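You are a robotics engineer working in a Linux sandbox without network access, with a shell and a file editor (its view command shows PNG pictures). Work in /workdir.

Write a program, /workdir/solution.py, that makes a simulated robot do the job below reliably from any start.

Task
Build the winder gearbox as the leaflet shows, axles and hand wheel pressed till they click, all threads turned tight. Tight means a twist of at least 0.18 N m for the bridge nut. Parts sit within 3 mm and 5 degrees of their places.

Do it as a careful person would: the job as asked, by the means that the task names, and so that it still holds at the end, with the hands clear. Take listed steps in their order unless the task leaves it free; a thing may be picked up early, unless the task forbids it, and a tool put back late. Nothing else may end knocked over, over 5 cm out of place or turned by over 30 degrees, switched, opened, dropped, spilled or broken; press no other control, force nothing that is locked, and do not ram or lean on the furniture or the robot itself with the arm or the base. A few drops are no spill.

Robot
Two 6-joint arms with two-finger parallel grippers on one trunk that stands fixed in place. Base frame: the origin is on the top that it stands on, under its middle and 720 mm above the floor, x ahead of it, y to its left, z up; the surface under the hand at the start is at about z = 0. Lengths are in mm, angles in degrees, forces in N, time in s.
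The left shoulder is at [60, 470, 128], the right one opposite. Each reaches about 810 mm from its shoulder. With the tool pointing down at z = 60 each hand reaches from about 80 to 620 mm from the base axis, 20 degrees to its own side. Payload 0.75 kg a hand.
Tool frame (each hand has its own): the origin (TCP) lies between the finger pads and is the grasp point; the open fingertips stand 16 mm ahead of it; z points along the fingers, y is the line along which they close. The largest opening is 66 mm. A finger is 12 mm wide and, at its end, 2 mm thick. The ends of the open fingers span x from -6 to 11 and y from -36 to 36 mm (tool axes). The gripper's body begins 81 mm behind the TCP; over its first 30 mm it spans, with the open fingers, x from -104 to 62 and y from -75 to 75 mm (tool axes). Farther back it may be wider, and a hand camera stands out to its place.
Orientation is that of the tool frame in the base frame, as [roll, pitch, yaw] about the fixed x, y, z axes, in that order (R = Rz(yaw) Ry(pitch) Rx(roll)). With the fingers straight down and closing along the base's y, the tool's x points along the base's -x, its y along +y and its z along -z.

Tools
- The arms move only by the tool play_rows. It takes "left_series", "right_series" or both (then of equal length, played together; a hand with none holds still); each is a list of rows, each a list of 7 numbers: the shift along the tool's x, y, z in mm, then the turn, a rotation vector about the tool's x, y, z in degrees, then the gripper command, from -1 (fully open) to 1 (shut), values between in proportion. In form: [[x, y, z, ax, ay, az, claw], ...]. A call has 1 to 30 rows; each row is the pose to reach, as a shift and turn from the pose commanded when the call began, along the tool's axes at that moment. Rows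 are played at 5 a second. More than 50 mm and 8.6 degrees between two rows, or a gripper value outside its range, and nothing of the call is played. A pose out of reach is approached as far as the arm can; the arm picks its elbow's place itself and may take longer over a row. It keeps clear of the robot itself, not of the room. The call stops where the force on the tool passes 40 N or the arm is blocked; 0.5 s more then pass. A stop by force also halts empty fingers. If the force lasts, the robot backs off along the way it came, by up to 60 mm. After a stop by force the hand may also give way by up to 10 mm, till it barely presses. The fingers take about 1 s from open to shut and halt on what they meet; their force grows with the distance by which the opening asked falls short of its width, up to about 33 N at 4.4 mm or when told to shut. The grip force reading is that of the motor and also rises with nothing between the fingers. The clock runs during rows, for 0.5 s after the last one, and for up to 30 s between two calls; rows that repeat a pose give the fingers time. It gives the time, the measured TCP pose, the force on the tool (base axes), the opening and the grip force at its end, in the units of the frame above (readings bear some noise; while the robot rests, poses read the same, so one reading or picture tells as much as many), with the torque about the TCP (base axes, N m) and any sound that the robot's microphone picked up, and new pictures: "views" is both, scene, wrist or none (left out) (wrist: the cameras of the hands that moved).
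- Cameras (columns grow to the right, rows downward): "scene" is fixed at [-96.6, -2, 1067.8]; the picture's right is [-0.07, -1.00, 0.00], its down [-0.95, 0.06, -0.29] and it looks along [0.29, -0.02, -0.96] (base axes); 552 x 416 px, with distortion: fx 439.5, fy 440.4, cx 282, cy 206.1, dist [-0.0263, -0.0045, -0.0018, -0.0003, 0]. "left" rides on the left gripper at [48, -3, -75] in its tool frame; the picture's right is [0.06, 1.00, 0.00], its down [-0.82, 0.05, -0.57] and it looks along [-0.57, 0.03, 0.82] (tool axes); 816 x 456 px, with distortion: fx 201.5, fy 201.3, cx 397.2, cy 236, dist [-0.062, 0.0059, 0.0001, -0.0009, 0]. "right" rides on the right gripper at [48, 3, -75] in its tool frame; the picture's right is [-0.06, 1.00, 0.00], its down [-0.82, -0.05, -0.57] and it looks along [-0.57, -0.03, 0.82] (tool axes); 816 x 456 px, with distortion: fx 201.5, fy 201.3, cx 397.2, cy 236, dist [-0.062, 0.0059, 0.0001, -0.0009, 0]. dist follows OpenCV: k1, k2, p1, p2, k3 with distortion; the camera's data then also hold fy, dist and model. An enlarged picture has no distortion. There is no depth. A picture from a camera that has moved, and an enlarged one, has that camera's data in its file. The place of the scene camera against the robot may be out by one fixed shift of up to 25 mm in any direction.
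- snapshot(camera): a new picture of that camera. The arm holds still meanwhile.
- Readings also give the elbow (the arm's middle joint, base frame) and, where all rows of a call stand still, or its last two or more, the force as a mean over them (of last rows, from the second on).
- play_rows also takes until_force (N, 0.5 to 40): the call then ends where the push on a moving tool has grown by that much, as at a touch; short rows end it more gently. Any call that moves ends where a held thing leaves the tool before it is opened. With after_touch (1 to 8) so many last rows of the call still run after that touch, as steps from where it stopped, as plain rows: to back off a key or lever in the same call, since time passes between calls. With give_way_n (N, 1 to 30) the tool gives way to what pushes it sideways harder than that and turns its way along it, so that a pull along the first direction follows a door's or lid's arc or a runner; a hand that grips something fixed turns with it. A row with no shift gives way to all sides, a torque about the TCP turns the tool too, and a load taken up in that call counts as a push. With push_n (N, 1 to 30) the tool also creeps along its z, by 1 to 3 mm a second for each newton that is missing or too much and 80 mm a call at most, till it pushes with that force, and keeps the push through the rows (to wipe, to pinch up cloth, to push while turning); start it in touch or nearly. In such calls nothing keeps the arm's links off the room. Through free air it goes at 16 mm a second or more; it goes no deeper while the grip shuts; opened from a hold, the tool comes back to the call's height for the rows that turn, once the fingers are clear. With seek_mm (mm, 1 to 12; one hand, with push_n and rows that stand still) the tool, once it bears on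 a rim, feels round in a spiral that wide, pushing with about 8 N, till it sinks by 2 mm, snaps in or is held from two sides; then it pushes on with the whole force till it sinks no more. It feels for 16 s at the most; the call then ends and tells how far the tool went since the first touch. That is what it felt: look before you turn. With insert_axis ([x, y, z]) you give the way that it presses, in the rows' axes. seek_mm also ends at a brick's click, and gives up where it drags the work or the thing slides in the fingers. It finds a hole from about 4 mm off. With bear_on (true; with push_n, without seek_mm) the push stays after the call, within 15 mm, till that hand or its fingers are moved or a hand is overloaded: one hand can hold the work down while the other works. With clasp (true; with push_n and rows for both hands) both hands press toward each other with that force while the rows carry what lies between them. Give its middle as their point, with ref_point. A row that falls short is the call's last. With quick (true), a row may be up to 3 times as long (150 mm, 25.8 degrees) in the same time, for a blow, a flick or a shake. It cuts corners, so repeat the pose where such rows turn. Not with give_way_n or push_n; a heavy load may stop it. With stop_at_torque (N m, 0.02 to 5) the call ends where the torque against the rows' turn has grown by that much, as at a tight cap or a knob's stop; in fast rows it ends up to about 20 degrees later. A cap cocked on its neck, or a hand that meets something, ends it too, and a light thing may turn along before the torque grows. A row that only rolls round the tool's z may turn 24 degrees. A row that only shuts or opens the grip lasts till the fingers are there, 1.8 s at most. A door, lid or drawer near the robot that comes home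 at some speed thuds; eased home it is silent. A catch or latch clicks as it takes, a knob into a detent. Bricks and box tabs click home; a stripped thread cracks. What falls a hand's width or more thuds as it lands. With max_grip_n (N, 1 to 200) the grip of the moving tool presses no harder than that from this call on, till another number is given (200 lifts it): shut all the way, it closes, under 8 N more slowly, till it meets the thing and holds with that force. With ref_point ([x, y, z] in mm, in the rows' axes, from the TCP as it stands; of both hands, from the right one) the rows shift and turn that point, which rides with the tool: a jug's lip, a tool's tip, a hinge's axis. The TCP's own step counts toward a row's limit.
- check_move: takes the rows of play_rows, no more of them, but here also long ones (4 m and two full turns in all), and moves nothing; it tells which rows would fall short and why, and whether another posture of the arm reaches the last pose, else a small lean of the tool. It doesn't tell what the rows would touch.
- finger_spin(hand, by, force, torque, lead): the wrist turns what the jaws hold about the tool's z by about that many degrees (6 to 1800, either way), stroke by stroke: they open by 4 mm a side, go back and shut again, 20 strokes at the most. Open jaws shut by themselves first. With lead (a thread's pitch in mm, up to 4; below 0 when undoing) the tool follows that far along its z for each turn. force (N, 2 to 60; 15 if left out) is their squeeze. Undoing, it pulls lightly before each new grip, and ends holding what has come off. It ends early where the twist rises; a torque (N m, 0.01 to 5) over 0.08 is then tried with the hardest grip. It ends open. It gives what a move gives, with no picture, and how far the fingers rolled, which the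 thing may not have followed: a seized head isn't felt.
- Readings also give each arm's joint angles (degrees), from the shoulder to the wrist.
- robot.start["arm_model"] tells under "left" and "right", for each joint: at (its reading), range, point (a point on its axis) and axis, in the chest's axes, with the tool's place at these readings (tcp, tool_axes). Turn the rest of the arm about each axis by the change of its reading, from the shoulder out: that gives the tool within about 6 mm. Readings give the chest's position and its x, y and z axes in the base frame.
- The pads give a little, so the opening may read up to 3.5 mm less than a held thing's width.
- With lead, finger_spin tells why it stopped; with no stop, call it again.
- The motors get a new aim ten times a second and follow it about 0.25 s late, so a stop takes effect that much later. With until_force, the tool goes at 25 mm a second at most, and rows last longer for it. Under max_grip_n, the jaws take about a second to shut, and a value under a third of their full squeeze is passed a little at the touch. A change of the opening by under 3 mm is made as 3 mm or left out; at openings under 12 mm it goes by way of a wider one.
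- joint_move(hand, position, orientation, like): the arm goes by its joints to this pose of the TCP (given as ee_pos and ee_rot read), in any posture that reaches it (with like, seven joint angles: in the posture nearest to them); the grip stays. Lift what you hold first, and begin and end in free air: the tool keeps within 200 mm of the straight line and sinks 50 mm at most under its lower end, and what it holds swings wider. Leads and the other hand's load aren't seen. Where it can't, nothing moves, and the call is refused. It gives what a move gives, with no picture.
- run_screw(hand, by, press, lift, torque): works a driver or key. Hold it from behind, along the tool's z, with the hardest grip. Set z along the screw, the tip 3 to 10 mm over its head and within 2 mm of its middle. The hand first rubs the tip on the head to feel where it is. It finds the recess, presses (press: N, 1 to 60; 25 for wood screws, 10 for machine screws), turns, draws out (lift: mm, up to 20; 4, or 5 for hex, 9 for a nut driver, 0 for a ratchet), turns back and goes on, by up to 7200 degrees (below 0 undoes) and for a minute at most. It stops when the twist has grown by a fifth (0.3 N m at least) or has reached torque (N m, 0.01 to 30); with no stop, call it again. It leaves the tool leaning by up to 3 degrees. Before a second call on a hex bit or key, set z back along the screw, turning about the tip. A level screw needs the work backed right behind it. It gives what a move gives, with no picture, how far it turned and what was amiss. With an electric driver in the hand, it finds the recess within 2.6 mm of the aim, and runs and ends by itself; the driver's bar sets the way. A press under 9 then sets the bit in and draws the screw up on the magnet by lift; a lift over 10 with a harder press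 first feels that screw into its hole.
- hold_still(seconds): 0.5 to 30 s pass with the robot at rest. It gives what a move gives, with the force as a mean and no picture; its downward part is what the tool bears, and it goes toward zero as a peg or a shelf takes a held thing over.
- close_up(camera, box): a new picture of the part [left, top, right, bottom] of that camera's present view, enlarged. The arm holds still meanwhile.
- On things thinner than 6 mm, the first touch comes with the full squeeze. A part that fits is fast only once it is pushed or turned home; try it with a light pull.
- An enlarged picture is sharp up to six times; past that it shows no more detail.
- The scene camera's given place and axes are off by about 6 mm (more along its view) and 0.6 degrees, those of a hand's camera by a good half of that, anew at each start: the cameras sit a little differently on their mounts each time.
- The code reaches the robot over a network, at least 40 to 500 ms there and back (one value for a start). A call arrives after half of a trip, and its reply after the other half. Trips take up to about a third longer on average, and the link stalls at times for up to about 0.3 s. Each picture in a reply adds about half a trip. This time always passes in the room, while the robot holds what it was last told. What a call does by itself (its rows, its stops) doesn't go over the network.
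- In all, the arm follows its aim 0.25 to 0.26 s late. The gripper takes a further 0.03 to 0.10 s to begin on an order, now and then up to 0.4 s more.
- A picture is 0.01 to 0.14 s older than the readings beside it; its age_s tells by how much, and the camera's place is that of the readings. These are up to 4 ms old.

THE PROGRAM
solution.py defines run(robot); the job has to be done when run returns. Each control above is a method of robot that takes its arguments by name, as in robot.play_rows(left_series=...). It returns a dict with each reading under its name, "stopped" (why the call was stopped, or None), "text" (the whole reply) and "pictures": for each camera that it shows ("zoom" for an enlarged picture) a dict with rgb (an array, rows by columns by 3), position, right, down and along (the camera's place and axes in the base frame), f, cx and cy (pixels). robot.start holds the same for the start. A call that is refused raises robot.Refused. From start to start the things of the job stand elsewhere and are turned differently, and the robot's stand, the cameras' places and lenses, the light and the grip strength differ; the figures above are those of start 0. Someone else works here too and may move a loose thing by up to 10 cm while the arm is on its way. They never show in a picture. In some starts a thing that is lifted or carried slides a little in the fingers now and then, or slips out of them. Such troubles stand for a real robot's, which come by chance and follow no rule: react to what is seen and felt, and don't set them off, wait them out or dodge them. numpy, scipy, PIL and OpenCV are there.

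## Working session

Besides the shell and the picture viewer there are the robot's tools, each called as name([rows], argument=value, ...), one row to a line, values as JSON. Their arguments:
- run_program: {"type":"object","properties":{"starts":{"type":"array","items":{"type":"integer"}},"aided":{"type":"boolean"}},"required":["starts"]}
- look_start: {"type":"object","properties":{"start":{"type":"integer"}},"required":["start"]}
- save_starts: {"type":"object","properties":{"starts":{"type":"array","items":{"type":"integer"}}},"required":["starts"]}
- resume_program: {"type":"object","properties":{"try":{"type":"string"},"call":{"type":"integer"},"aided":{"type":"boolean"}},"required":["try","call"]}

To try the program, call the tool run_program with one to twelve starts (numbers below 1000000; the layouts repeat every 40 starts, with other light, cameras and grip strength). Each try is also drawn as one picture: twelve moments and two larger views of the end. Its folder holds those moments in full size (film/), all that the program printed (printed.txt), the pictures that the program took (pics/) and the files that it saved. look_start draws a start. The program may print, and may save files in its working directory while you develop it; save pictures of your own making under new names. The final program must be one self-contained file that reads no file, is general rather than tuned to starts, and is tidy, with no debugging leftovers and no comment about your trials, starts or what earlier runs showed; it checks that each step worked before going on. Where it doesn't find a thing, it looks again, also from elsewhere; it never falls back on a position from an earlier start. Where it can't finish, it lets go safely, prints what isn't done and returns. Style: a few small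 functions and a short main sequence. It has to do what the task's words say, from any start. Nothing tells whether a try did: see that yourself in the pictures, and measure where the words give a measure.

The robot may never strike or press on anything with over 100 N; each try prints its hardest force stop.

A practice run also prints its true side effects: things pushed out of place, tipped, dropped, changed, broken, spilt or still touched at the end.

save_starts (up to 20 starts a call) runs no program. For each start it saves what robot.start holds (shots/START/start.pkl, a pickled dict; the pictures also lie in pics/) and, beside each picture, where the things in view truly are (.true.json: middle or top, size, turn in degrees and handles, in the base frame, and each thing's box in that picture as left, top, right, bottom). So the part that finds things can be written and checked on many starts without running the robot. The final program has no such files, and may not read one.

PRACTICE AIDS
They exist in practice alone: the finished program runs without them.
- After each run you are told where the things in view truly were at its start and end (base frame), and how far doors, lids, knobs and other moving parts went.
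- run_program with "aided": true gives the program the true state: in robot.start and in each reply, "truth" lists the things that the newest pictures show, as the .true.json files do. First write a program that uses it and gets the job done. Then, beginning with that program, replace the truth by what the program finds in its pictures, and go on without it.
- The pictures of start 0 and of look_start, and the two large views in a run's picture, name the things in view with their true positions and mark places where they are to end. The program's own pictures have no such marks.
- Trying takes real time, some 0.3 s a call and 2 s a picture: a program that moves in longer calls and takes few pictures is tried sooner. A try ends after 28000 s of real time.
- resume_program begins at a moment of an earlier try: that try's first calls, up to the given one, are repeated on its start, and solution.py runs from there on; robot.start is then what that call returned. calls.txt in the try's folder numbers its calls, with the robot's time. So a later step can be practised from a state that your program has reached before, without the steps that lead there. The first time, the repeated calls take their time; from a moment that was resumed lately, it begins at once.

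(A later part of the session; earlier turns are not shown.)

```bash
cd /workdir && cat src/d_arm.py src/e_cal.py src/f_plan.py
```

```text
# ---------------------------------------------------------------- one arm


class Trouble(Exception):
    """A step went wrong."""


class Arm:
    """Moves in true poses: `fault` holds the offsets of its joints and of its hand."""

    def __init__(self, robot, side, readings):
        self.robot, self.side, self.readings = robot, side, readings
        self.name = "left" if side > 0 else "right"
        self.fault, self.mount = np.zeros(12), MOUNT[side]
        self.astray, self.fingers_seen = True, False
        self.opening, self.command, self.lag = 66.0, None, np.zeros(3)
        self.clicks, self.pops, self.snapped = 0, 0, False

    def call(self, control, **arguments):
        try:
            reply = getattr(self.robot, control)(**arguments)
        except self.robot.Refused as refusal:
            raise Trouble(refusal) from None
        self.readings.update(reply)
        for sound in re.findall("snap|pop", " ".join(re.findall("^heard.*", reply["text"], re.MULTILINE))):
            self.snapped = sound == "snap"
            self.clicks += 1 if self.snapped else -1
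            self.pops += not self.snapped
        return reply

    def reading(self, key):
        return self.readings[f"{self.name}_{key}"]

    @property
    def q(self):
        turn = Rotation.from_euler("xyz", self.reading("ee_rot"), degrees=True).as_rotvec(degrees=True)
        return joints_for(pose(self.reading("ee_pos"), turn), self.side)

    @property
    def T(self):
        return self.tool(self.q, self.fault)

    @property
    def width(self):
        return self.reading("gripper_width")

    @property
    def torque(self):
        return self.reading("moment")[2]

    @property
    def repose(self):
        """The aims under which the arm stays where it is and pushes on nothing."""
        return self.q + sag(self.q)

    def tool(self, q, fault):
        return tool_at(q + fault[:6], self.side) @ twist(fault[6:])

    def levers(self, point):
        return levers(self.q + self.fault[:6], self.side, point)

    def leads(self, point, force):
        return leads(self.q + self.fault[:6], self.side, point, force)

    def aim(self, T):
        q = joints_for(T @ inv(twist(self.fault[6:])), self.side) - self.fault[:6]
        return q + sag(q)

    def jump(self, q):
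        """Goes to these joint aims by the robot's own planner, which also makes the command known."""
        T = tool_at(q, self.side)
        self.call("joint_move", hand=self.name, position=T[:3, 3].tolist(), like=self.reading("joint angles"),
                  orientation=Rotation.from_matrix(T[:3, :3]).as_euler("xyz", degrees=True).tolist())
        self.command, self.astray = q, False

    def play(self, keys, **options):
        """Plays joint aims, one a row, with more rows between those that lie too far apart."""
        aims = []
        for a, b in zip([self.command, *keys], keys):
            step = untwist(inv(tool_at(a, self.side)) @ tool_at(b, self.side))
            rows = max(norm(step[:3]) / 45, norm(step[3:]) / 8) if any(a[:5] != b[:5]) else 0
            aims += list(np.linspace(a, b, int(rows) + 2)[1:])
        for first in range(0, len(aims), 30):
            origin, batch = inv(tool_at(self.command, self.side)), aims[first:first + 30]
            rows = [[*untwist(origin @ tool_at(q, self.side)).tolist(), 1 - self.opening / 33] for q in batch]
            reply = self.call("play_rows", **{self.name + "_series": rows}, views="none", **options)
            self.command = batch[-1]
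            if reply["stopped"] or "out of reach" in reply["text"]:
                self.command, self.astray = self.q + (0 if reply["stopped"] else sag(self.q)), True
                raise Trouble(reply["stopped"] or f"the {self.name} arm does not reach")

    def travel(self, T, rest=2):
        """Goes through free air, swinging round the shoulder, the wrist the way its joints allow."""
        if self.astray:
            self.jump(self.repose)
        start, end, axis = self.command, self.aim(T), SHOULDER * [1, self.side, 0]
        a, b = (tool_at(q, self.side)[:3, 3] - axis for q in (start, end))
        ends = np.array([(np.radians(heading(p)), norm(p[:2]), p[2]) for p in (a, b)])
        turn = abs(end - start)
        count = int(max(norm(np.diff(ends, axis=0) * (ends[:, 1].max(), 1, 1)) / 35, turn.max() / 5,
                        turn[[0, 3, 5]].sum() / 7)) + 1
        aims = []
        for share in np.arange(1, count + 1) / count:
            angle, radius, z = ends[0] + (ends[1] - ends[0]) * share
            step = tool_at(start + (end - start) * share, self.side)
            step[:3, 3] = axis + (min(radius * np.cos(angle), max(a[0], b[0], 220)), radius * np.sin(angle), z)
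            aims.append(joints_for(step, self.side))
        self.play(aims + [end] * rest)

    def glide(self, T, step=10, rest=2, **options):
        """Goes in a straight line from where the tool is, leading each joint by its friction."""
        origin = self.T
        way = untwist(inv(origin) @ T)
        count = int(max(norm(way[:3]) / step, norm(way[3:]) / 5)) + 1
        aims = np.array([self.aim(origin @ twist(way * i / count)) for i in range(count + 1)])
        aims = list(aims[1:] + FRICTION * np.clip((aims[1:] - aims[0]) / 0.15, -1, 1))
        self.play(aims + aims[-1:] * rest, **options)

    def lower(self, T, step=5, rest=1):
        """Glides down through free air and learns how far the fingertips trail."""
        self.glide(pose(-self.lag) @ T, step, rest)
        off = carry(self.T, TIP) - carry(T, TIP)
        self.lag = np.clip(self.lag + off * (0.5, 0.5, 0.7), (-2, -2, -5), (2, 2, 5))

    def centre(self, point, target, within, way=None):
        """Aims a point of the tool at the target by the wrist alone; returns how far it then has to go along `way`.

        The joints stick and slip, so the fewer of them move, the truer is the way: by default that of the shoulder."""
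        aims = np.where(WRIST, self.command, self.repose)
        for _ in range(8):
            place = carry(self.T, point)
            levers = self.levers(place)
            rest, *turns = np.linalg.solve(np.c_[levers[1] if way is None else way, levers[3], levers[4]], target - place)
            off = np.abs(turns) * norm(levers[3:5], axis=1)
            P('  centre', off * np.sign(turns))
            if norm(off) < within:
                break
            aims = aims + np.r_[0, 0, 0, (turns + 0.1 * np.sign(turns)) * (off > within / 2), 0]
            self.play([aims] * 2)
        return rest

    def dip(self, point, target, depth):
        """Lowers a point of the tool so far past the target by the shoulder alone."""
        turn = self.centre(point, target, 0.6) + depth / norm(self.levers(target)[1])
        leads = np.sign(turn) * np.r_[0, np.linspace(0.4, FRICTION[1] + abs(turn), 7)]
        self.play([self.repose + lead * SHOULDER_ALONE for lead in leads])

    def rise(self, z, rest=0):
        """Lifts the fingertips straight up to this height."""
        self.glide(pose(UP * max(15, z - carry(self.T, TIP)[2])) @ self.T, 15, rest)

    def click(self, point, most):
        """Bears down ever harder till it snaps; returns False if nothing was there to bear on.

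        The shoulder does the work; the other joints are led by just what they yield, so that they drag nothing aside."""
        force, base, floor = 0, self.repose, carry(self.T, TIP)[2] - 8
        shoulder = max(self.command[1], base[1] + FRICTION[1])
        while not self.snapped and force < most and self.reading("ft_force")[2] < 33:
            if carry(self.T, TIP)[2] < floor:
                return False
            shoulder += 0.35
            per_newton = self.leads(point, -UP)
            force = max(0, (shoulder - FRICTION[1] - self.repose[1]) / per_newton[1])
            q0 = self.q
            self.play([np.where(SHOULDER_ALONE, shoulder, base + force * per_newton)] * 3)
            P('  bear', force, self.q - q0, self.reading('ft_force'), self.reading('moment'), carry(self.T, TIP) - point)
        P('click', self.snapped, force, self.reading('ft_force'), carry(self.T, TIP) - point)
        return True

    def ease(self, point):
        """Takes the load off all joints at once and lifts, so that the fingertips have no time to drag."""
        aims = self.repose + self.leads(point, 10 * UP)
        self.play([aims, aims - 2 * SHOULDER_ALONE])

    def push(self, force, point):
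        """Bears down on a point harder by this force."""
        lead = self.leads(point, -force * UP)
        self.play([self.command + lead * share for share in (0.5, 1, 1, 1)])

    def roll(self, angle, step, **options):
        """Turns the last joint alone to this angle; returns whether no torque stopped it."""
        angles = np.linspace(self.command[5], angle, int(abs(angle - self.command[5]) / step) + 2)[1:]
        try:
            self.play([np.r_[self.command[:5], a] for a in angles], **options)
        except Trouble as stop:
            if "torque" not in str(stop):
                raise
            return False
        return True

    def grip(self, opening, **options):
        rows = 2 + int(abs(self.width - opening) / 12)
        self.opening = opening
        self.play([self.command] * rows, **options)

    def look(self, points=None):
        """An enlarged picture that takes in these points, or all that lies below the hand."""
        T, size = self.T @ self.mount, np.array([816, 456])
        uv = np.array([(198, 5), (596, 223)])
        if points is not None:
            p = carry(inv(T), points)
            xy = np.clip(p[:, :2] / np.maximum(p[:, 2:], 1), -2, 2)
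            uv = xy * (1 + BARREL * np.minimum((xy ** 2).sum(1, keepdims=True), 3)) * FOCAL + CENTRE
        half = size / 2 * np.clip(((np.ptp(uv, axis=0) + 10) / size).max(), 1 / 6, 0.8)
        middle = np.clip((uv.min(0) + uv.max(0)) / 2, half, size - half)
        box = [int(round(edge)) for edge in (*(middle - half), *(middle + half))]
        picture = self.call("close_up", camera=self.name, box=box)["pictures"]["zoom"]
        return View(picture, T, Thing("fingers", self.T, shape=Fingers(self.width)))

    def find_fingers(self):
        """Learns how the camera sits on its mount from where it sees the fingers."""
        edges = moved(self.T, Fingers(self.width).edges(None))
        view = self.look(carry(self.T, TIP + [(x, y, 0) for x in (-25, 25) for y in (-60, 60)]))
        moves = np.array([move + UP * z for move in grid(9, 1) for z in np.arange(-15, 16, 1.5)]) @ self.T[:3, :3].T
        best = pose(moves[match(view, edges, moves, 0.7).argmax()])
        found, share = fit(view, best @ self.T @ pose(TIP), moved(best, edges), np.repeat([5, 0.2], 3), (1.5, 1, 0.7))
        if share > 0.6:
            self.mount, self.fingers_seen = pose(TIP) @ inv(found) @ self.T @ self.mount, True


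FOCAL, CENTRE, BARREL = 201.5, (397.2, 236), -0.062


# ---------------------------------------------------------------- calibration

Sight = namedtuple("Sight", "arm q view points uv normal")


def adjust(arms, bed, sights):
    """Fits both arms' faults and the bed's place to what was seen of the bed."""
    doubt, yaw = np.tile([1.8] * 6 + [0.4] * 3 + [0.25] * 3, 2), heading(bed.T[:3, 0])

    def misfit(x):
        B, off = pose((*x[24:26], 0), (0, 0, x[26])), []
        for s in sights:
            camera = s.arm.tool(s.q, x[:12] if s.arm is arms[0] else x[12:24]) @ s.arm.mount
            off.append(((s.view.pixels(carry(B, s.points), camera) - s.uv) * s.normal).sum(1))
        return np.r_[np.concatenate(off), 0.6 * x[:24] / doubt, 0.1 * (x[26] - yaw)]

    count = sum(len(s.uv) for s in sights)
    x = np.r_[arms[0].fault, arms[1].fault, bed.T[:2, 3], yaw]
    x = least_squares(misfit, x, loss=lambda z: lenient(z, count), f_scale=max(0.3, 40 / count), max_nfev=25).x
    arms[0].fault, arms[1].fault, bed.at = x[:12], x[12:24], pose((*x[24:26], 0), (0, 0, x[26]))
    for s in sights:
        s.view.fingers.at = s.arm.tool(s.q, s.arm.fault)
        s.view.T = s.view.fingers.at @ s.arm.mount


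def find_rings(view):
    """The middles of the bed's teal and blue rings, as far as they show, by their x on the bed."""
    inner, ring, outer = (np.exp(-(norm(square(26), axis=2) - radius) ** 2 / 4) for radius in (11, 15.5, 20))
    cells, colours = view.plan(BED_TOP)
    scores = np.minimum(*(resemblance(colours @ (-1, 0.5, 0.5), ring - beside) for beside in (inner, outer)))
    found, rim = {}, circle(15.5, 0)[:, :3]
    for score, place in peaks(cells, scores, 3):
        on, within = np.log(view.sample(view.pixels(np.array([place + rim, place + 0.65 * rim]))))
        red, green, blue = np.median(np.nan_to_num(on - within), axis=0)
        if score > 0.55 and blue - red > 0.2:
            found.setdefault(2 * PITCH * (1 if blue - green > 0.3 * (blue - red) else -1), place)
    P('rings', list(found))
    return found


def find_bed(bench):
    """Places the bed roughly, by its two rings."""
    rings = {}
    for view in bench.tour():
        rings.update(find_rings(view))
        if len(rings) == 2:
            teal, blue = (rings[x] for x in sorted(rings))
            bench.bed.at = pose((teal + blue) / 2 * [1, 1, 0], (0, 0, heading(blue - teal)))
            return
    raise Trouble("the bed is not to be seen")


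def calibrate(bench):
    """Looks at the bed from many postures to learn where the hands truly are."""
    bed, sights = bench.bed, []
    for arm in bench.arms:
        arm.fault = np.zeros(12)
    find_bed(bench)
    for arm in bench.arms:
        bench.make_way(arm)
        for back, height, roll, lean in ((70, 200, 0, 0), (40, 150, 70, 0), (40, 150, -70, 0), (160, 130, 0, 25),
                                         (0, 210, 140 * arm.side, 0)):
            away = (bed.place - SHOULDER * [1, arm.side, 0]) * [1, 1, 0]
            place = bed.place - unit(away) * max(back, norm(away) - 500) + UP * height
            place[0] = min(place[0], 330)
            arm.travel(downward(place, heading(away) + 180 + roll, lean), rest=4)
            if not arm.fingers_seen:
                arm.find_fingers()
            view = arm.look(bed.cage(25))
            rings = find_rings(view)
            if rings:
                points, seen = np.repeat([[(x, 0, BED_TOP) for x in rings], list(rings.values())], 2, axis=1)
                scale = norm(seen[0] - view.T[:3, 3]) / view.f[0]
                sights.append(Sight(arm, arm.q, view, points, view.pixels(seen), np.tile(np.eye(2), (len(rings), 1)) * scale))
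                adjust(bench.arms, bed, sights)
    for reach in (2.5, 1.5, 1.0, 0.7) if sights else ():
        for i, s in enumerate(sights):
            edges = s.view.outline([bed], bench.things)
            sights[i] = Sight(*s[:3], carry(inv(bed.T), edges[:, :3]), *trace(s.view, edges, reach))
        adjust(bench.arms, bed, sights)
    P('calibrated', np.array([support(s.view, [bed]) for s in sights]), bench.arms[0].fault[:6], bench.arms[1].fault[:6], untwist(bed.T))
    if any(sum(s.arm is arm and support(s.view, [bed]) > 0.3 for s in sights) < 3 for arm in bench.arms):
        raise Trouble("the hands' pictures of the bed do not agree")
    bench.calibrated = True


# ---------------------------------------------------------------- room for the hand

Grip = namedtuple("Grip", "height width")
GRIPS = {"axle": Grip(27, 6), "short spacer": Grip(4, 13), "medium spacer": Grip(10, 13),
         "long spacer": Grip(18, 13), "pillar": Grip(36, 13), "input gear": Grip(52, 14),
         "double gear": Grip(11.5, 27), "output gear": Grip(13, 30.6), "bridge": Grip(1, 30),
         "nut": Grip(6.5, 26), "hand wheel": Grip(7, 42)}
CLEAR = 95.0  # whatever is carried this high passes over everything
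HAND_BOXES = np.array([[(-35, -75, -111), (30, 75, -81)], [(-120, -25, -140), (-60, 25, -88)],
                       [(30, -25, -110), (62, 25, -68)], [(-45, -40, -240), (45, 40, -111)]], float)
HAND_CORNERS = np.array([np.where((i & 1, i & 2, i & 4), *box) for box in HAND_BOXES for i in range(8)])
STANDS = (0, 40, 270, 300), (0, 24, 57, 300)  # heights, and how far the stands at the back lean away there
TRUNK = np.vstack([circle(45, z) for z in (20, 60, 100, 130)] + [circle(22, z, -z / 4) for z in range(80, 400, 20)]
                  + [circle(radius, z) + np.r_[SHOULDER * [1, side, 0], 0, 0, 0] for side in (1, -1)
                     for radius, z in ((110, 10), (110, 50), (110, 88), (85, 88), (55, 130), (55, 180))])[:, :3]


def hand_at(point, yaw, lean=0):
    """The tool's pose with the fingertips at this point."""
    return downward(point, yaw, lean) @ pose(-TIP)


def strain(T, side):
    """How awkward this pose is for an arm; infinite out of reach."""
    span = norm(wrist_of(T, side))
    if span > 592:
        return np.inf
    q = joints_for(T, side)
    if abs(q[5]) > 160 or abs(q[0]) > 150 or not 15 < q[4] < 122:
        return np.inf
    return (q[5] / 110) ** 2 + (max(0, span - 555) / 25) ** 2


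def clearance(T, opening, points, backdrop):
    """How near the hand comes to these points and to the leaning backdrop on its way down to T."""
    p = carry(inv(T), points - UP * np.arange(0, 60, 12)[:, None, None])
    boxes = [np.maximum(low - p, p - high).max(-1).min() for low, high in HAND_BOXES]
    x, _, z = carry(T, HAND_CORNERS).T
    return min(Fingers(opening).gap(p).min(), *boxes, (backdrop + np.interp(z, *STANDS) - x).min())


def crowding(room):
    return max(0, 14 - room) ** 2 / 20 + 30 * (room < 0)


def stance(bench, arm, foot, grip, lean, yaws, part, *obstacles):
    """The cost and yaw of the best way for this arm to take this grip on what stands at `foot`."""
    if norm(foot - SHOULDER * [1, arm.side, 0]) > 570 + 4 * abs(lean):
        return np.inf, 0
    points = np.vstack([TRUNK, *obstacles] + [carry(thing.T, thing.shape.rims[::3, :3]) for thing in bench.others(part)
                                              if norm((thing.place - foot)[:2]) > 5 and not isinstance(thing.shape, Plate)])
    points = np.vstack([points[norm((points - foot)[:, :2], axis=1) < 260], -999 * UP])
    options = [(np.inf, 0)]
    for yaw in yaws:
        low, high = (hand_at((*foot[:2], z + grip.height), yaw, lean) for z in (foot[2], CLEAR))
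        cost = max(strain(low, arm.side), strain(high, arm.side))
        if cost < min(options)[0]:
            room = clearance(low, grip.width + 12, points, bench.backdrop + 20 * (part.name == "bridge"))
            options.append((cost + crowding(room), yaw))
    return min(options)


ALL_ROUND = range(0, 360, 15)
Move = namedtuple("Move", "cost arm lean pick_yaw place_yaw goal")


def best_move(bench, part, start, goal, leans):
    """The handiest way for one arm to bring a part from one pose to another."""
    best, ways = Move(np.inf, *[None] * 5), [(ALL_ROUND, ALL_ROUND)]
    if part.name == "bridge":
        ways = [[[heading(T[:3, 0]) + flip] for T in (start, goal)] for flip in (0, 180)]
    for lean, arm, yaws in product(leans, bench.arms, ways):
        cost, chosen = abs(lean) / 6, []
        for T, choice in zip((start, goal), yaws):
            if cost < best.cost:
                extra, yaw = stance(bench, arm, T[:3, 3], GRIPS[part.name], lean, choice, part)
                cost, chosen = cost + extra, chosen + [yaw]
        if cost < best.cost:
            best = Move(cost, arm, lean, *chosen, goal)
    return best


LEANS = 0, 8, -8, 16, -16, 24, -24


def stops(bench, part):
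    """Where a part may be set down on its way: an axle in a free hole, anything else on the bare table."""
    if part.name == "axle":
        holes = [bench.bed.T @ shift(i * PITCH, 0, AXLE_FOOT) for i in range(-2, 3)]
        return [T for T in holes if all(norm(T[:3, 3] - thing.place) > 5 for thing in bench.things)]
    spots = np.array(list(product(range(95, 320, 20), range(-300, 301, 25), [2])), float)
    room = np.min([thing.gap(spots + UP * thing.place[2]) for thing in bench.others(part) + bench.rests], axis=0)
    spots = sorted(spots[room > part.shape.half[0] + 16], key=lambda spot: norm(abs(spot) - SHOULDER * [1, -1, 0]))
    return [shift(x, y, 0) for x, y, _ in spots[:40]]


def next_move(bench, part, goal, straight):
    """The move to the goal, or to a stop on the way there if two moves are handier than one."""
    last_leans = [0] if part.name == "nut" else LEANS
    best = best_move(bench, part, part.T, goal, last_leans)
    least = best.cost - {"hand wheel": 1, "bridge": 99}.get(part.name, 3)
    for stop in stops(bench, part) if least > 0 and not (straight and least < np.inf) else ():
        second = best_move(bench, part, stop, goal, last_leans[:2])
        if second.cost < least and norm((stop - goal)[:3, 3]) > 5:
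            first = best_move(bench, part, part.T, stop, LEANS)
            if first.cost + second.cost < least:
                best, least = first, first.cost + second.cost
    if best.cost == np.inf:
        raise Trouble(f"the {part.name} is out of reach")
    return best


SIDE_LEAN, PINCH_HEIGHT, STANDBY, GEAR_LIFT = 65, 21, 30, 38
HAND_POINTS = np.vstack([list(product(*np.linspace(*box, 5).T)) for box in HAND_BOXES]
                        + [list(product((-28, 28), (-32, 32), (-50, -65)))])
Team = namedtuple("Team", "cost pincher yaw lift")


def beside(foot, yaw, back=0):
    """The hand's pose from the side, so far short of pinching an axle that stands at `foot`."""
    return hand_at(foot + UP * PINCH_HEIGHT + spin(2, yaw)[:3, 0] * (back - 2), yaw, SIDE_LEAN)


def team_up(bench, axle, wheel):
    """The handiest way for one hand to pinch an axle from the side while the other holds its gear up by the wheel."""
    low = np.vstack([TRUNK] + [carry(thing.T, thing.shape.rims[:, :3]) for thing in bench.things + bench.rests
                               if thing.name in ("rack", "rest", "pillar")])
    best = Team(np.inf, None, None, None)
    for (pincher, lifter), flank, slant in product((bench.arms, bench.arms[::-1]), (1, -1), range(-10, 41, 10)):
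        yaw = heading(bench.bed.T[:3, 0]) + flank * (90 + slant)
        poses = [beside(axle.place, yaw, back) for back in (0, STANDBY)]
        cost = max(strain(T, pincher.side) for T in poses) + abs(slant - 15) / 15
        if cost < best.cost:
            elbow, wrist = (frame[:3, 3] for frame in links(joints_for(poses[1], pincher.side), pincher.side)[2:4])
            room = min(*(clearance(T, 14, low, bench.backdrop + 10) for T in poses),
                       norm(np.linspace(elbow, wrist, 12)[:, None] - TRUNK, axis=2).min() - 35)
            cost += crowding(room)
        for lean in range(-40, 41, 10) if cost < best.cost else ():
            extra, turn = stance(bench, lifter, wheel.place + UP * GEAR_LIFT, GRIPS[wheel.name], lean, ALL_ROUND, wheel,
                                 carry(poses[0], HAND_POINTS))
            if cost + extra + abs(lean) / 20 < best.cost:
                best = Team(cost + extra + abs(lean) / 20, pincher, yaw, Move(extra, lifter, lean, turn, turn, None))
                best_room = room, slant
    if best.cost == np.inf:
        raise Trouble("the hands do not reach the axle under the input gear")
    P('team', best.cost, best.pincher.name, wrap(best.yaw), best_room, best.lift[2:4])
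    return best
```

```bash
cd /workdir && cat src/g_find.py src/dev.py src/x_exp.py; cat tmp/full.sh tmp/mk.sh
```

```text
# ---------------------------------------------------------------- finding things

WHITE, TEAL = (1, 1, 1), (0.35, 0.61, 0.61)
PAINTS = {"rack": (0.73, 0.6, 0.45), "bridge": (0.78, 0.2, 0.22), "double gear": (1.03, 0.54, 0.32),
          "output gear": (0.34, 0.47, 0.83), "hand wheel": TEAL, "input gear": TEAL, "pillar": (0.7, 0.57, 0.27),
          "nut": (0.25, 0.25, 0.25), "long spacer": WHITE, "medium spacer": WHITE, "short spacer": WHITE}


def best_guess(bench, view, part, moves, turns=(0,), blur=0.5):
    """Which of these shifts and turns of a part, with what rides on it, the picture bears out best: (score, pose)."""
    family, options = bench.family(part), []
    screens = [thing for thing in bench.things if thing not in family and norm(thing.place - part.place) < 200]
    for turn in turns:
        guess = [Thing(thing.name, part.T @ spin(2, turn) @ inv(part.T) @ thing.T) for thing in family]
        scores = match(view, view.outline(guess, screens * (part is not bench.bed)), moves, blur)
        options.append((scores.max(), pose(moves[scores.argmax()]) @ part.T @ spin(2, turn)))
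    return max(options, key=first)


def painted(view, name, T):
    """How well the colour on top of what stands at T suits this part, up to 1."""
    colours = view.sample(view.pixels(carry(T, SHAPES[name].patch))[None])[0]
    off = np.log(np.median(np.nan_to_num(colours, nan=1), axis=0) / view.white / PAINTS[name])
    return np.exp(-off.var() / 0.2 ** 2 - off.mean() ** 2 / 1.3 ** 2)


def sightings(view, name):
    """Where something of this part's outline and colour shows in the picture, as (score, pose, view)."""
    shape, paint, found = SHAPES[name], np.log(PAINTS[name]), []
    cells, colours = view.plan(shape.face + REST_TOP * (name == "bridge"))
    field = colours @ unit(paint - paint.mean() + 0.001)
    around = square(shape.half[0] + 8)
    bore = norm(around, axis=2) < 2.9
    for yaw in range(0, 180, 20) if isinstance(shape, Plate) else [0]:
        gap = shape.gap(carry(spin(2, -yaw), around + UP * (shape.face - 0.1)))
        outside = (gap > 0) * (gap < 3 + shape.half[1] / 4) * (10 * bore + (name != "nut"))
        for score, place in peaks(cells, resemblance(field, (gap < 0) - outside), 24 if name == "nut" else 8):
            T = pose(place - UP * shape.face, (0, 0, yaw))
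            found.append((score * painted(view, name, T), T, view))
    return found


def refine(bench, views, view, part):
    """Fits a roughly placed part to a picture; a plate, whose holes repeat, also along its length and end for end."""
    if isinstance(part.shape, Plate):
        part.T = best_guess(bench, view, part, grid(24, 2), np.arange(-12, 13, 3), 1.2)[1]
        view = max(views, key=lambda view: len(view.outline([part])) - norm(view.T[:3, 3] - part.place) / 10)
    part.T = best_guess(bench, view, part, grid(5, 0.8), part.shape.turns)[1]
    if isinstance(part.shape, Plate):
        moves = np.array(list(product(np.arange(-80, 80, 0.8), (-0.8, 0, 0.8), [0]))) @ part.T[:3, :3].T
        part.T = best_guess(bench, view, part, moves, (0, 180))[1]


def candidates(bench, views, part):
    """Poses that the part may have, the likeliest first, with how well all the pictures bear them out."""
    plate, tried, options = isinstance(part.shape, Plate), [], []
    for score, T, view in sorted((s for view in views for s in sightings(view, part.name)), key=first, reverse=True):
        if score < 0.2 or len(tried) == (4 if plate else 16):
            break
        if all(norm(T[:3, 3] - place) > 4 + 20 * plate for place in tried) and bench.is_free(T[:3, 3]):
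            tried.append(T[:3, 3])
            part.T = T
            refine(bench, views, view, part)
            scores = [best_guess(bench, view, part, grid(4, 0.8))[0] * painted(view, part.name, part.T)
                      for view in views if not view.hides(carry(part.T, part.shape.patch), []).any()]
            options.append((sum(scores) / (len(scores) + 1), part.T))
            part.T = NOWHERE
    return sorted(options, key=first, reverse=True)


def find_bed_again(bench, views):
    """Looks for the bed farther off if no picture shows it in its place."""
    bed, before = bench.bed, bench.bed.T
    if max(best_guess(bench, view, bed, grid(8, 1))[0] for view in views) < 0.3:
        view = max(views, key=lambda view: len(view.outline([bed])))
        bed.T = best_guess(bench, view, bed, grid(112, 4), np.arange(-45, 46, 3), 2.5)[1]
        score, T = best_guess(bench, view, bed, grid(6, 0.8), np.arange(-2, 2.1, 0.5))
        bed.T = T if score > 0.3 else before


def survey(bench):
    """Finds the bed and all that stands loose on the table; what is in doubt gets a close look."""
    views, parts = list(bench.tour()), [thing for thing in bench.things if thing.name in PAINTS and thing.base is None]
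    find_bed_again(bench, views)
    if any(map(bench.held, bench.arms)):
        return
    rack, along = bench.rack, bench.rack.T[:3, 0]
    for part in parts:
        part.lose()
    for name in PAINTS:
        missing = [part for part in parts if part.name == name]
        for support, T in candidates(bench, views, missing[0]) if missing else ():
            if missing and support > 0.1 and bench.is_free(T[:3, 3]):
                missing[0].T = T
                P('found', name, support, T[:3, 3], heading(T[:3, 0]))
                if support > 0.22 and "spacer" not in name or name in GRIPS and confirm(bench, missing[0]):
                    missing.pop(0)
                else:
                    missing[0].T = NOWHERE
    if rack.T[:3, 0] @ along < 0:
        rack.T = rack.T @ spin(2, 180)
    bench.rests += [Thing("rest", part.T @ shift(0, 0, -REST_TOP)) for part in parts if part.name == "bridge"]
    bench.backdrop = max(bench.backdrop, *(part.place[0] + 38 for part in parts))


def confirm(bench, part):
    """Looks at a part from close by and from two sides, which shows whether it has the right height."""
    move, rays, top = best_move(bench, part, part.T, part.T, LEANS), [], part.place[2] + part.shape.height
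    if move.cost == np.inf:
        return False
    arm, inward = move.arm, np.array([250, 300 * move.arm.side, 0]) - part.place
    hover(bench, move, part)
    for aside in (0, 90 * np.sign(inward @ arm.T[:3, 1])):
        if aside:
            arm.glide(pose(unit(inward) * 20) @ arm.T @ shift(0, aside, 0), step=25, rest=4)
        if not locate(bench, arm, part, 12):
            return False
        rays.append((carry(arm.T, arm.mount[:3, 3]), part.place + UP * part.shape.height))
    (eye, seen), (other_eye, other_seen) = rays
    along = np.linalg.lstsq(np.c_[seen - eye, other_eye - other_seen], other_eye - eye, rcond=None)[0][0]
    meeting = eye + along * (seen - eye)
    P('confirm', meeting - UP * top)
    part.T = pose(meeting - UP * part.shape.height - part.place) @ part.T
    return abs(meeting[2] - top) < 4.5


def locate(bench, arm, part, reach):
    """Looks for a part within `reach` of where it should stand; returns whether it is there."""
    view = arm.look(part.cage(reach + 3))
    guess = Thing(part.name, best_guess(bench, view, part, grid(reach, 0.8), part.shape.turns)[1])
    edges = view.outline([guess], bench.others(part))
    T, share = fit(view, guess.T, edges, np.array([3, 3, 1, 0.3, 0.3, 3]), (1, 0.6, 0.4))
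    if share > 0.25:
        part.T = pose(T[:3, 3], (0, 0, heading(T[:3, 0])))
    return share > 0.25


def support(view, things, screens=()):
    """How well the picture bears out that these things stand where they are thought to, up to 1."""
    return match(view, view.outline(things, screens), np.zeros((1, 3)), 0.4)[0]


def see_bed(bench, view):
    """Finds the bed afresh in this picture."""
    bed, options = bench.bed, []
    before = bed.T
    for reach in (0, 12):
        bed.T = best_guess(bench, view, bed, grid(reach, 1))[1]
        edges = view.outline(bench.family(bed), bench.things)
        bed.T = fit(view, bed.T, edges, np.array([2, 2, 0.5, 0.1, 0.1, 0.5]), (2.5, 1.5, 1, 0.6, 0.4))[0]
        options.append((support(view, bench.family(bed), bench.things), bed.T))
        bed.T = before
        if options[0][0] > 0.7:
            break
    score, T = max(options, key=first)
    P('  bed', score)
    if score < 0.3:
        raise Trouble("the bed is not where it was")
    bed.T = T


def see_held(view, part):
    """Checks how the part sits in the fingers, between which it may have slid, tipped or turned.

    A shift along the line of sight hardly shows, so it takes the strongest evidence; a pillar's tilt shows at its foot."""
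    hand, options = part.base.T, []
    before = part.at
    moves = np.array(list(product(np.arange(-7, 7.1, 0.5), [0], range(-9, 10)))) @ hand[:3, :3].T
    costs = norm(moves, axis=1) / 33 + (moves @ unit(part.place - view.T[:3, 3]) / 12) ** 2
    costs *= 1 if part.name in ("axle", "nut", "short spacer") else 0.25
    for tilt, turn in product(range(-15, 16, 3), part.shape.turns if part.shape.toothed else [0]):
        tipped = hand @ pose(TIP, (0, tilt, 0)) @ pose(-TIP) @ part.at @ spin(2, turn)
        edges = view.outline([Thing(part.name, tipped)])
        foot = edges[carry(inv(tipped), edges[:, :3])[:, 2] < 1]
        scores = match(view, np.vstack([edges] + [foot] * 6 * (part.name == "pillar")), moves, 0.4) - costs
        options.append((scores.max() - abs(tilt) / 50, pose(moves[scores.argmax()]) @ tipped))
    score, T = max(options, key=first)
    part.T = fit(view, T, view.outline([Thing(part.name, T)]), np.array([0.5, 0.5, 0.2, 0.3, 0.3, 3]), (0.8, 0.6, 0.4))[0]
    P('held', support(view, [part]), score, untwist(part.at @ inv(before))[3:], (part.at - before)[:3, 3])
    mark(view, view.outline([part]), 'held')


def see_top(bench, view, part):
    """Finds the top of a standing axle, which leans till it has clicked: (score, how far off its place)."""
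    edges, moves = view.outline([part], bench.others(part)), grid(8, 0.4)
    edges = edges[edges[:, 2] > part.place[2] + part.shape.height - 8]
    return max(zip(match(view, edges, moves, 0.4) - norm(moves, axis=1) / 100, moves), key=first)


def see_from_side(bench, arm):
    """Finds the bed from beside the input gear; returns how high above its seat that gear's teal begins."""
    x = LEAFLET[0].x
    view = arm.look(carry(bench.bed.T, list(product((x - 70, x + 120), [0], (-15, 75)))))
    see_bed(bench, view)
    foot, heights = carry(bench.bed.T, (x, 0, BED_TOP)), np.arange(2, 46)
    front = foot + 12 * unit((view.T[:3, 3] - foot) * [1, 1, 0]) + UP * heights[:, None]
    red, green, _ = (view.sample(view.pixels(front)[None])[0] / view.white).T
    teal = green > 1.3 * red
    height = heights[np.argmax(np.cumsum(teal[::-1] - 0.5)[::-1])]
    mark(view, np.vstack([view.outline(bench.family(bench.bed), bench.things)[:, :3], front[teal]]), 'side')
    P('RES side', 'tip', carry(inv(bench.bed.T), carry(arm.T, TIP)) - (x, 0, 0), 'w', arm.width, 'gear', height)
    return height


def see_seated(bench, arm, part):
    """Checks that the part just let go stands on its seat, and notes how its teeth stand."""
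    view = arm.look(part.cage(30))
    see_bed(bench, view)
    score, T = best_guess(bench, view, part, grid(1 + 1.5 * part.shape.toothed, 0.5), part.shape.turns, 0.4)
    if part.name == "axle":
        score = arm.snapped + see_top(bench, view, part)[0]
    P('seated', score)
    if score < 0.25:
        part.lose()
        raise Trouble(f"the {part.name} is not on its seat")
    if part.shape.toothed:
        edges = view.outline([Thing(part.name, T)], bench.others(part))
        T = fit(view, T, edges, np.array([1, 1, 0.5, 0.5, 0.5, 5]), (1, 0.6, 0.4))[0]
        part.T = pose(part.place, (0, 0, heading(T[:3, 0])))


import pickle, os, time, traceback
np.set_printoptions(suppress=True, linewidth=200, precision=2)
LOG = []; OUT = []; BASE = [0]
class Rec:
    def __init__(s, robot): s.r = robot; s.start = robot.start; s.Refused = robot.Refused; s.last = robot.start; LOG.append(('start', {}, robot.start))
    def __getattr__(s, n):
        def f(**k):
            try: r = getattr(s.r, n)(**k)
            except Exception as e: P('REFUSED', n, str(e)[:200]); raise
            LOG.append((n, k, r))
            if 'left_ee_pos' in r: s.last = r
            if r.get('stopped'): P('STOP', r['stopped'][:200])
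            for l in r['text'].split('\n'):
                if l.startswith('heard'): P(l)
            return r
        return f
def N(): return len(LOG) - 1 + BASE[0]
def P(*a): OUT.append('[%d] ' % N() + ' '.join(('%.2f' % x if isinstance(x, (float, np.floating)) else str(x)) for x in a))
VIEWS = []
def save():
    for n, k, r in LOG: r.pop('pictures', None) if n != 'start' else None
    pickle.dump(LOG, open('log.pkl', 'wb')); open('out.txt', 'w').write('\n'.join(OUT) + '\n'); pickle.dump(VIEWS, open('views.pkl', 'wb'))
def mark(v, pts, name, im=None, col=(0, 0, 255)):
    if im is None: im = (255 * ((v.rgb[..., ::-1] - 8) / 255) ** 0.7).astype(np.uint8).copy()
    for u in v.pixels(pts[:, :3]): cv2.circle(im, (int(u[0] * 8), int(u[1] * 8)), 7, col, -1, cv2.LINE_AA, 3)
    cv2.imwrite('m%03d_%s.jpg' % (N(), name), im); return im
def say(A, tag):
    r = A.robot.last; extra = [l for l in r['text'].split('\n') if not l.startswith(('left_', 'right_', 'chest', 'time', 'left joints', 'right joints', 'stops so', 'stopped'))]
    P(tag, 't', r['time'], 'at', A.T[:3, 3], 'F', A.reading('ft_force'), 'M', A.reading('moment'), 'w', A.width, '|', (r['stopped'] or '')[:110], extra or '')
def tip(tag, f):
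    P(tag, untwist(inv(f.bench.bed.T @ f.seat) @ f.part.T)[:5], 'F', f.arm.reading('ft_force'), 'w', f.arm.width)
def dump(bench):
    idx = lambda b: None if b is None else ('arm', b.side) if isinstance(b, Arm) else bench.things.index(b)
    return dict(arms=[{n: np.copy(getattr(a, n)) if n in ('fault', 'mount') else getattr(a, n) for n in a.__dict__ if n not in ('robot', 'readings')} for a in bench.arms],
                things=[(t.name, t.at.copy(), idx(t.base), {k: v for k, v in ((k, tuple(v) if isinstance(v, tuple) else v) for k, v in t.__dict__.items()) if k not in ('name', 'at', 'base', 'shape')}) for t in bench.things],
                other={k: tuple(v) if isinstance(v, tuple) else [t.at for t in v] if k == 'rests' else v for k, v in bench.__dict__.items() if k not in ('arms', 'bed', 'rack', 'things')})
def checkpoint(bench, tag=''):
    pickle.dump(dump(bench), open('s%03d.pkl' % N(), 'wb')); P('=====', tag, 't', bench.arms[0].readings['time']); open('out.txt', 'w').write('\n'.join(OUT) + '\n')
def restore(bench, st):
    arms = bench.arms
    for a, d in zip(arms, st['arms']):
        if 'snaps' in d: d['clicks'] = d.pop('snaps') - d.get('pops', 0)
        a.__dict__.update(d)
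    things = [Thing(n, at) for n, at, *_ in st['things']]
    for t, (_, _, b, extra) in zip(things, st['things']):
        t.base = None if b is None else things[b] if isinstance(b, int) else arms[b[1] < 0]; t.__dict__.update(extra); t.step = t.step and Step(*t.step)
    for t, (*_, extra) in zip(things, st['things']):
        if 'place_yaw' in extra: t.stance = t.place_yaw, t.lean
        if 'tight' not in extra: t.tight = bool(t.step)
    st['other'].pop('slack_nuts', 0)
    bench.bed, bench.rack = things[:2]; bench.things = things; bench.__dict__.update(st['other']); bench.rests = [Thing('rest', T) for T in bench.rests]; bench.last = Step(*st['other'].get('last', LEAFLET[0])); return bench
BENCH = [None]
def begin(robot, run=None, call=0):
    rb = Rec(robot); BASE[0] = call; bench = BENCH[0] = Bench(rb)
    if run: restore(bench, pickle.load(open(f'/workdir/runs/{run}/s{call:03d}.pkl', 'rb')))
    return rb, bench.arms, bench
_fit, _look = fit, Arm.look
def fit(view, T, edges, *a):
    F, share = _fit(view, T, edges, *a); import sys; who = sys._getframe(1).f_code.co_name
    if who != 'fitted': P('  fit', who, len(edges), share, untwist(inv(T) @ F)[[0, 1, 2, 5]])
    if len(edges) and who != 'fitted': mark(view, moved(F @ inv(T), edges), who)
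    return F, share
def look(self, points=None):
    v = _look(self, points); import sys
    VIEWS.append(dict(n=N(), who=sys._getframe(1).f_code.co_name, side=self.side, T=v.T, tool=self.T, q=self.q, width=self.width, f=v.f, centre=v.centre, state=dump(BENCH[0]) if BENCH[0] else None, truth=LOG[-1][2].get('truth'))); return v
Arm.look = look
def guarded(f):
    def run(robot):
        try: f(robot)
        except Exception: P(traceback.format_exc()[-900:])
        finally:
            if BENCH[0]: checkpoint(BENCH[0], 'end')
            save()
    return run
GL=[]; _glide=Arm.glide
def glide(self, T, step=10, rest=2, **o):
    q0=self.q; c0=self.command; goal=self.aim(T)
    try: _glide(self, T, step, rest, **o)
    finally: GL.append(dict(n=N(), side=self.side, q0=q0, c0=c0, goal=goal, c=self.command, q=self.q, step=step, rest=rest, F=self.reading('ft_force'))); pickle.dump(GL, open('gl.pkl','wb'))
Arm.glide=glide
LIMIT = 7
def snap(bench, arm, part, m=25, tag='done'):
    v = arm.look(part.cage(m)); mark(v, v.outline([part], bench.things), tag); return v
def truths(*names):
    for t in LOG[-1][2].get('truth') or []:
        if any(n in t['name'] for n in names): P('   truth', t['name'], t['centre'], t['size'], 'yaw', t['yaw'], 'tilt', t['tilt'], t.get('foot_top_z'))
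cd /workdir; sh tmp/mk.sh <<'EOF'
@guarded
def run(robot):
    rb, arms, bench = begin(robot)
    main(bench)
EOF
cd /workdir; cat src/[a-w]_*.py src/dev.py src/x_exp.py - > solution.py
```

```bash
cd /workdir && ls runs | tail -12; cat tmp/brief.py; cat tmp/show.py; cat tmp/t43.py
```

```text
079_start11
080_start11
081_start11
082_start11
083_start12
083_start13
083_start14
083_start16
083_start17
083_start18
083_start19
083_start20
import sys,glob,re
for d in sorted(glob.glob(f'/workdir/runs/{sys.argv[1]}*')):
    try: L=open(d+'/out.txt').read().split('\n')
    except: print(d,'no out'); continue
    o=[]; last=''
    for l in L:
        m=re.match(r'\[(\d+)\] (.*)',l)
        if not m: 
            if l.strip(): last=l.strip()[:120]
            continue
        n,t=m.groups()
        if t.startswith('====='):
            k=re.match(r"===== Step\(name='(.*?)', x=(?:np.float64\()?(-?\d+)",t)
            if k: o.append(' |%s:%s%s'%(n,''.join(w[0] for w in k.group(1).split()).upper(),k.group(2)))
            elif 'click' in t: o.append(' |%s:click'%n)
            elif 'end' in t: o.append(' END@%s %s %s'%(n,t.split()[-1],last))
        elif t.startswith('enter'): o.append('.')
        elif t.startswith('heard'): o.append(' '+t[7:])
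        elif t.startswith('press'): o.append(' P%d'%float(re.search(r'-?[\d.]+',t).group()))
        elif t.startswith('move') and t.endswith('False'): o.append(' relay')
        elif re.match(r'-?\d+ \[',t): o.append('~')
        elif t.startswith(('TROUBLE','STOP','REFUSED','DONE')) and 'torque' not in t: o.append('\n   <%s %s>'%(n,t[:100]))
    print(d[14:],''.join(o))
import pickle,sys,re
run,a,b,side,names=sys.argv[1],int(sys.argv[2]),int(sys.argv[3]),sys.argv[4],sys.argv[5].split(',')
L=pickle.load(open(f'/workdir/runs/{run}/log.pkl','rb'))
base=int(re.findall(r'\[(\d+)\] ===== end',open(f'/workdir/runs/{run}/out.txt').read())[0])-len(L)+1
for i in range(a,b+1):
    n,k,r=L[i-base]
    rows=k.get(side+'_series')
    print(i,n[:5],len(rows) if rows else '',r.get('time'),r.get(side+'_ee_pos'),r.get(side+'_ee_rot'),'w',r.get(side+'_gripper_width'),r.get(side+'_ft_force'),r.get(side+'_moment'),[l[:60] for l in r['text'].split('\n') if l.startswith(('heard','stopped'))] or '',[(t['name'][-6:],t['centre'],t['tilt']) for t in r.get('truth') or [] if any(x in t['name'] for x in names)] or '')
exec(open('/workdir/tmp/off.py').read())
_views=views
for f in ('d_arm','e_cal','f_plan','g_find','h_job'): exec(open(f'/workdir/src/{f}.py').read())
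exec(open('/workdir/src/dev.py').read().split('_fit, _look')[0])
views=_views
class R: start={}
def bench_of(v): return restore(Bench(R),v.state)
```

```bash
cd /workdir && R=$(ls -d runs/083*start12*); echo $R; grep -n "" $R/out.txt | sed -n '/\[48[0-9]\]/,$p' | head -80; grep -n "" $R/calls.txt | sed -n 488,500p | cut -c1-400
```

```text
runs/083_start12
428:[480]   fit see_held 213 0.64 [ 0.13 -0.14  0.02  0.  ]
429:[480] held 0.84 0.84 [ 0.03  0.04 -0.  ] [-0.19 -0.01 -0.02]
430:[480]   fit see_bed 251 0.70 [-0.15 -0.72 -0.1  -0.  ]
431:[480]   bed 0.79
432:[481]   centre [ 0.67 -0.73]
433:[482]   centre [-0.77  0.74]
434:[483]   centre [-0.55  0.73]
435:[484]   centre [1.36 0.69]
436:[485]   centre [-0.22 -0.6 ]
437:[486]   centre [-0.14 -1.15]
438:[487]   centre [-0.1   0.51]
439:[488] enter [ 0.13  0.2  55.6   0.86  1.07] F [-0.4, 0.3, 1.6] w 12.90
440:[489] down [-0.07  0.32  2.11  0.15  0.06] F [1.4, -1.5, 12.8] w 12.90
441:[493]   fit see_bed 457 0.62 [-0.23  0.33  0.08  0.01]
442:[493]   bed 0.76
443:[493] seated 0.84
444:[493] ===== Step(name='pillar', x=115.0, z=16, entry=78) t 853.20
445:[493] move pillar [121.72 371.61   0.  ] 13.33 left (-16, 120, 255) True
446:[495]   fit locate 217 0.57 [-0.03  0.14  0.13 -0.01]
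447:[497]   fit locate 219 0.53 [-0.18  0.02  0.43 -0.03]
448:[498] TROUBLE the left arm does not reach
449:[524] found rack 0.68 [334.03 305.9    0.  ] -90.40
450:[524] found bridge 0.54 [315.19  33.2   12.  ] -74.70
451:[524] found hand wheel 0.50 [ 175.97 -149.86    0.  ] 0.00
452:[524] found pillar 0.38 [122.24 371.92   0.  ] 0.00
453:[524] found nut 0.65 [ 86.91 139.76   0.  ] 0.00
454:[524] found nut 0.58 [173.32 264.33   0.  ] 7.50
455:[524] ===== Step(name='pillar', x=115.0, z=16, entry=78) t 930.60
456:[524] move pillar [122.24 371.92   0.  ] 13.34 left (-16, 120, 255) True
457:[528]   fit locate 217 0.48 [0.08 0.06 0.34 0.11]
458:[530]   fit locate 218 0.46 [ 0.1  -0.07  0.37 -0.01]
459:[531] TROUBLE the left arm does not reach
460:[557] found rack 0.71 [333.22 306.61   0.  ] 89.70
461:[557] found bridge 0.37 [315.29  33.94  12.  ] -74.70
462:[557] found hand wheel 0.41 [ 175.62 -150.62    0.  ] 0.00
463:[557] found pillar 0.53 [122.4  372.58   0.  ] 0.00
464:[557] found nut 0.64 [ 87.72 140.58   0.  ] 0.00
465:[557] found nut 0.60 [174.05 265.26   0.  ] 7.50
466:[557] ===== Step(name='pillar', x=115.0, z=16, entry=78) t 1017.20
467:[557] move pillar [122.4  372.58   0.  ] 13.98 left (-16, 120, 255) True
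468:[561]   fit locate 218 0.52 [ 0.08  0.25  0.4  -0.01]
469:[563]   fit locate 218 0.65 [-0.12  0.04  0.49 -0.04]
470:[564] TROUBLE the left arm does not reach
471:[590] found rack 0.70 [332.95 306.82   0.  ] -90.40
472:[590] found bridge 0.35 [315.43  33.41  12.  ] -74.70
473:[590] found hand wheel 0.50 [ 175.22 -151.74    0.  ] 0.00
474:[590] found pillar 0.49 [122.16 372.09   0.  ] 0.00
475:[590] found nut 0.65 [174.49 264.89   0.  ] 7.50
476:[590] found nut 0.64 [ 86.95 139.98   0.  ] 0.00
477:[590] ===== Step(name='pillar', x=115.0, z=16, entry=78) t 1101.60
478:[590] move pillar [122.16 372.09   0.  ] 13.58 left (-16, 120, 255) True
479:[594]   fit locate 218 0.50 [0.18 0.1  0.35 0.03]
480:[595] TROUBLE the left arm does not reach
481:[621] found rack 0.70 [333.43 306.55   0.  ] -90.30
482:[621] found bridge 0.35 [315.63  33.7   12.  ] -74.70
483:[621] found hand wheel 0.50 [ 175.35 -151.48    0.  ] 0.00
484:[621] found pillar 0.50 [121.93 371.26   0.  ] 0.00
485:[621] found nut 0.66 [174.03 264.46   0.  ] 7.50
486:[621] found nut 0.63 [ 87.31 139.83   0.  ] 0.00
487:[621] ===== Step(name='pillar', x=115.0, z=16, entry=78) t 1182.80
488:[621] move pillar [121.93 371.26   0.  ] 12.82 left (-16, 120, 255) True
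489:[625]   fit locate 218 0.55 [-0.18  0.1   0.35 -0.11]
490:[626] TROUBLE the left arm does not reach
491:[652] found rack 0.67 [333.81 306.67   0.  ] 89.70
492:[652] found bridge 0.59 [315.89  33.97  12.  ] -74.70
493:[652] found hand wheel 0.49 [ 175.44 -150.66    0.  ] 0.00
494:[652] found pillar 0.51 [122.03 371.67   0.  ] 0.00
495:[652] found nut 0.65 [ 86.92 140.19   0.  ] 0.00
496:[652] found nut 0.59 [173.   264.17   0.  ] 7.50
497:[652] ===== Step(name='pillar', x=115.0, z=16, entry=78) t 1264.80
498:[652] move pillar [122.03 371.67   0.  ] 13.20 left (-16, 120, 255) True
499:[656]   fit locate 218 0.49 [-0.18  0.44  0.39  0.01]
500:[657] TROUBLE the left arm does not reach
501:[683] found rack 0.71 [333.39 306.66   0.  ] -90.30
502:[683] found bridge 0.37 [315.79  33.38  12.  ] -74.70
503:[683] found hand wheel 0.41 [ 175.16 -151.43    0.  ] 0.00
504:[683] found pillar 0.53 [121.89 373.77   0.  ] 0.00
505:[683] found nut 0.65 [ 87.18 140.76   0.  ] 0.00
506:[683] found nut 0.59 [173.15 264.35   0.  ] 7.50
507:[683] ===== Step(name='pillar', x=115.0, z=16, entry=78) t 1348.30
488:488 846.6 s play_rows
489:489 849.2 s play_rows
490:490 850.0 s play_rows
491:491 851.2 s play_rows
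492:492 853.2 s play_rows
493:493 853.3 s close_up
494:494 882.2 s play_rows
495:495 882.5 s close_up
496:496 884.6 s play_rows
497:497 884.7 s close_up
498:498 885.6 s play_rows
499:499 886.8 s play_rows
500:500 888.8 s play_rows
```

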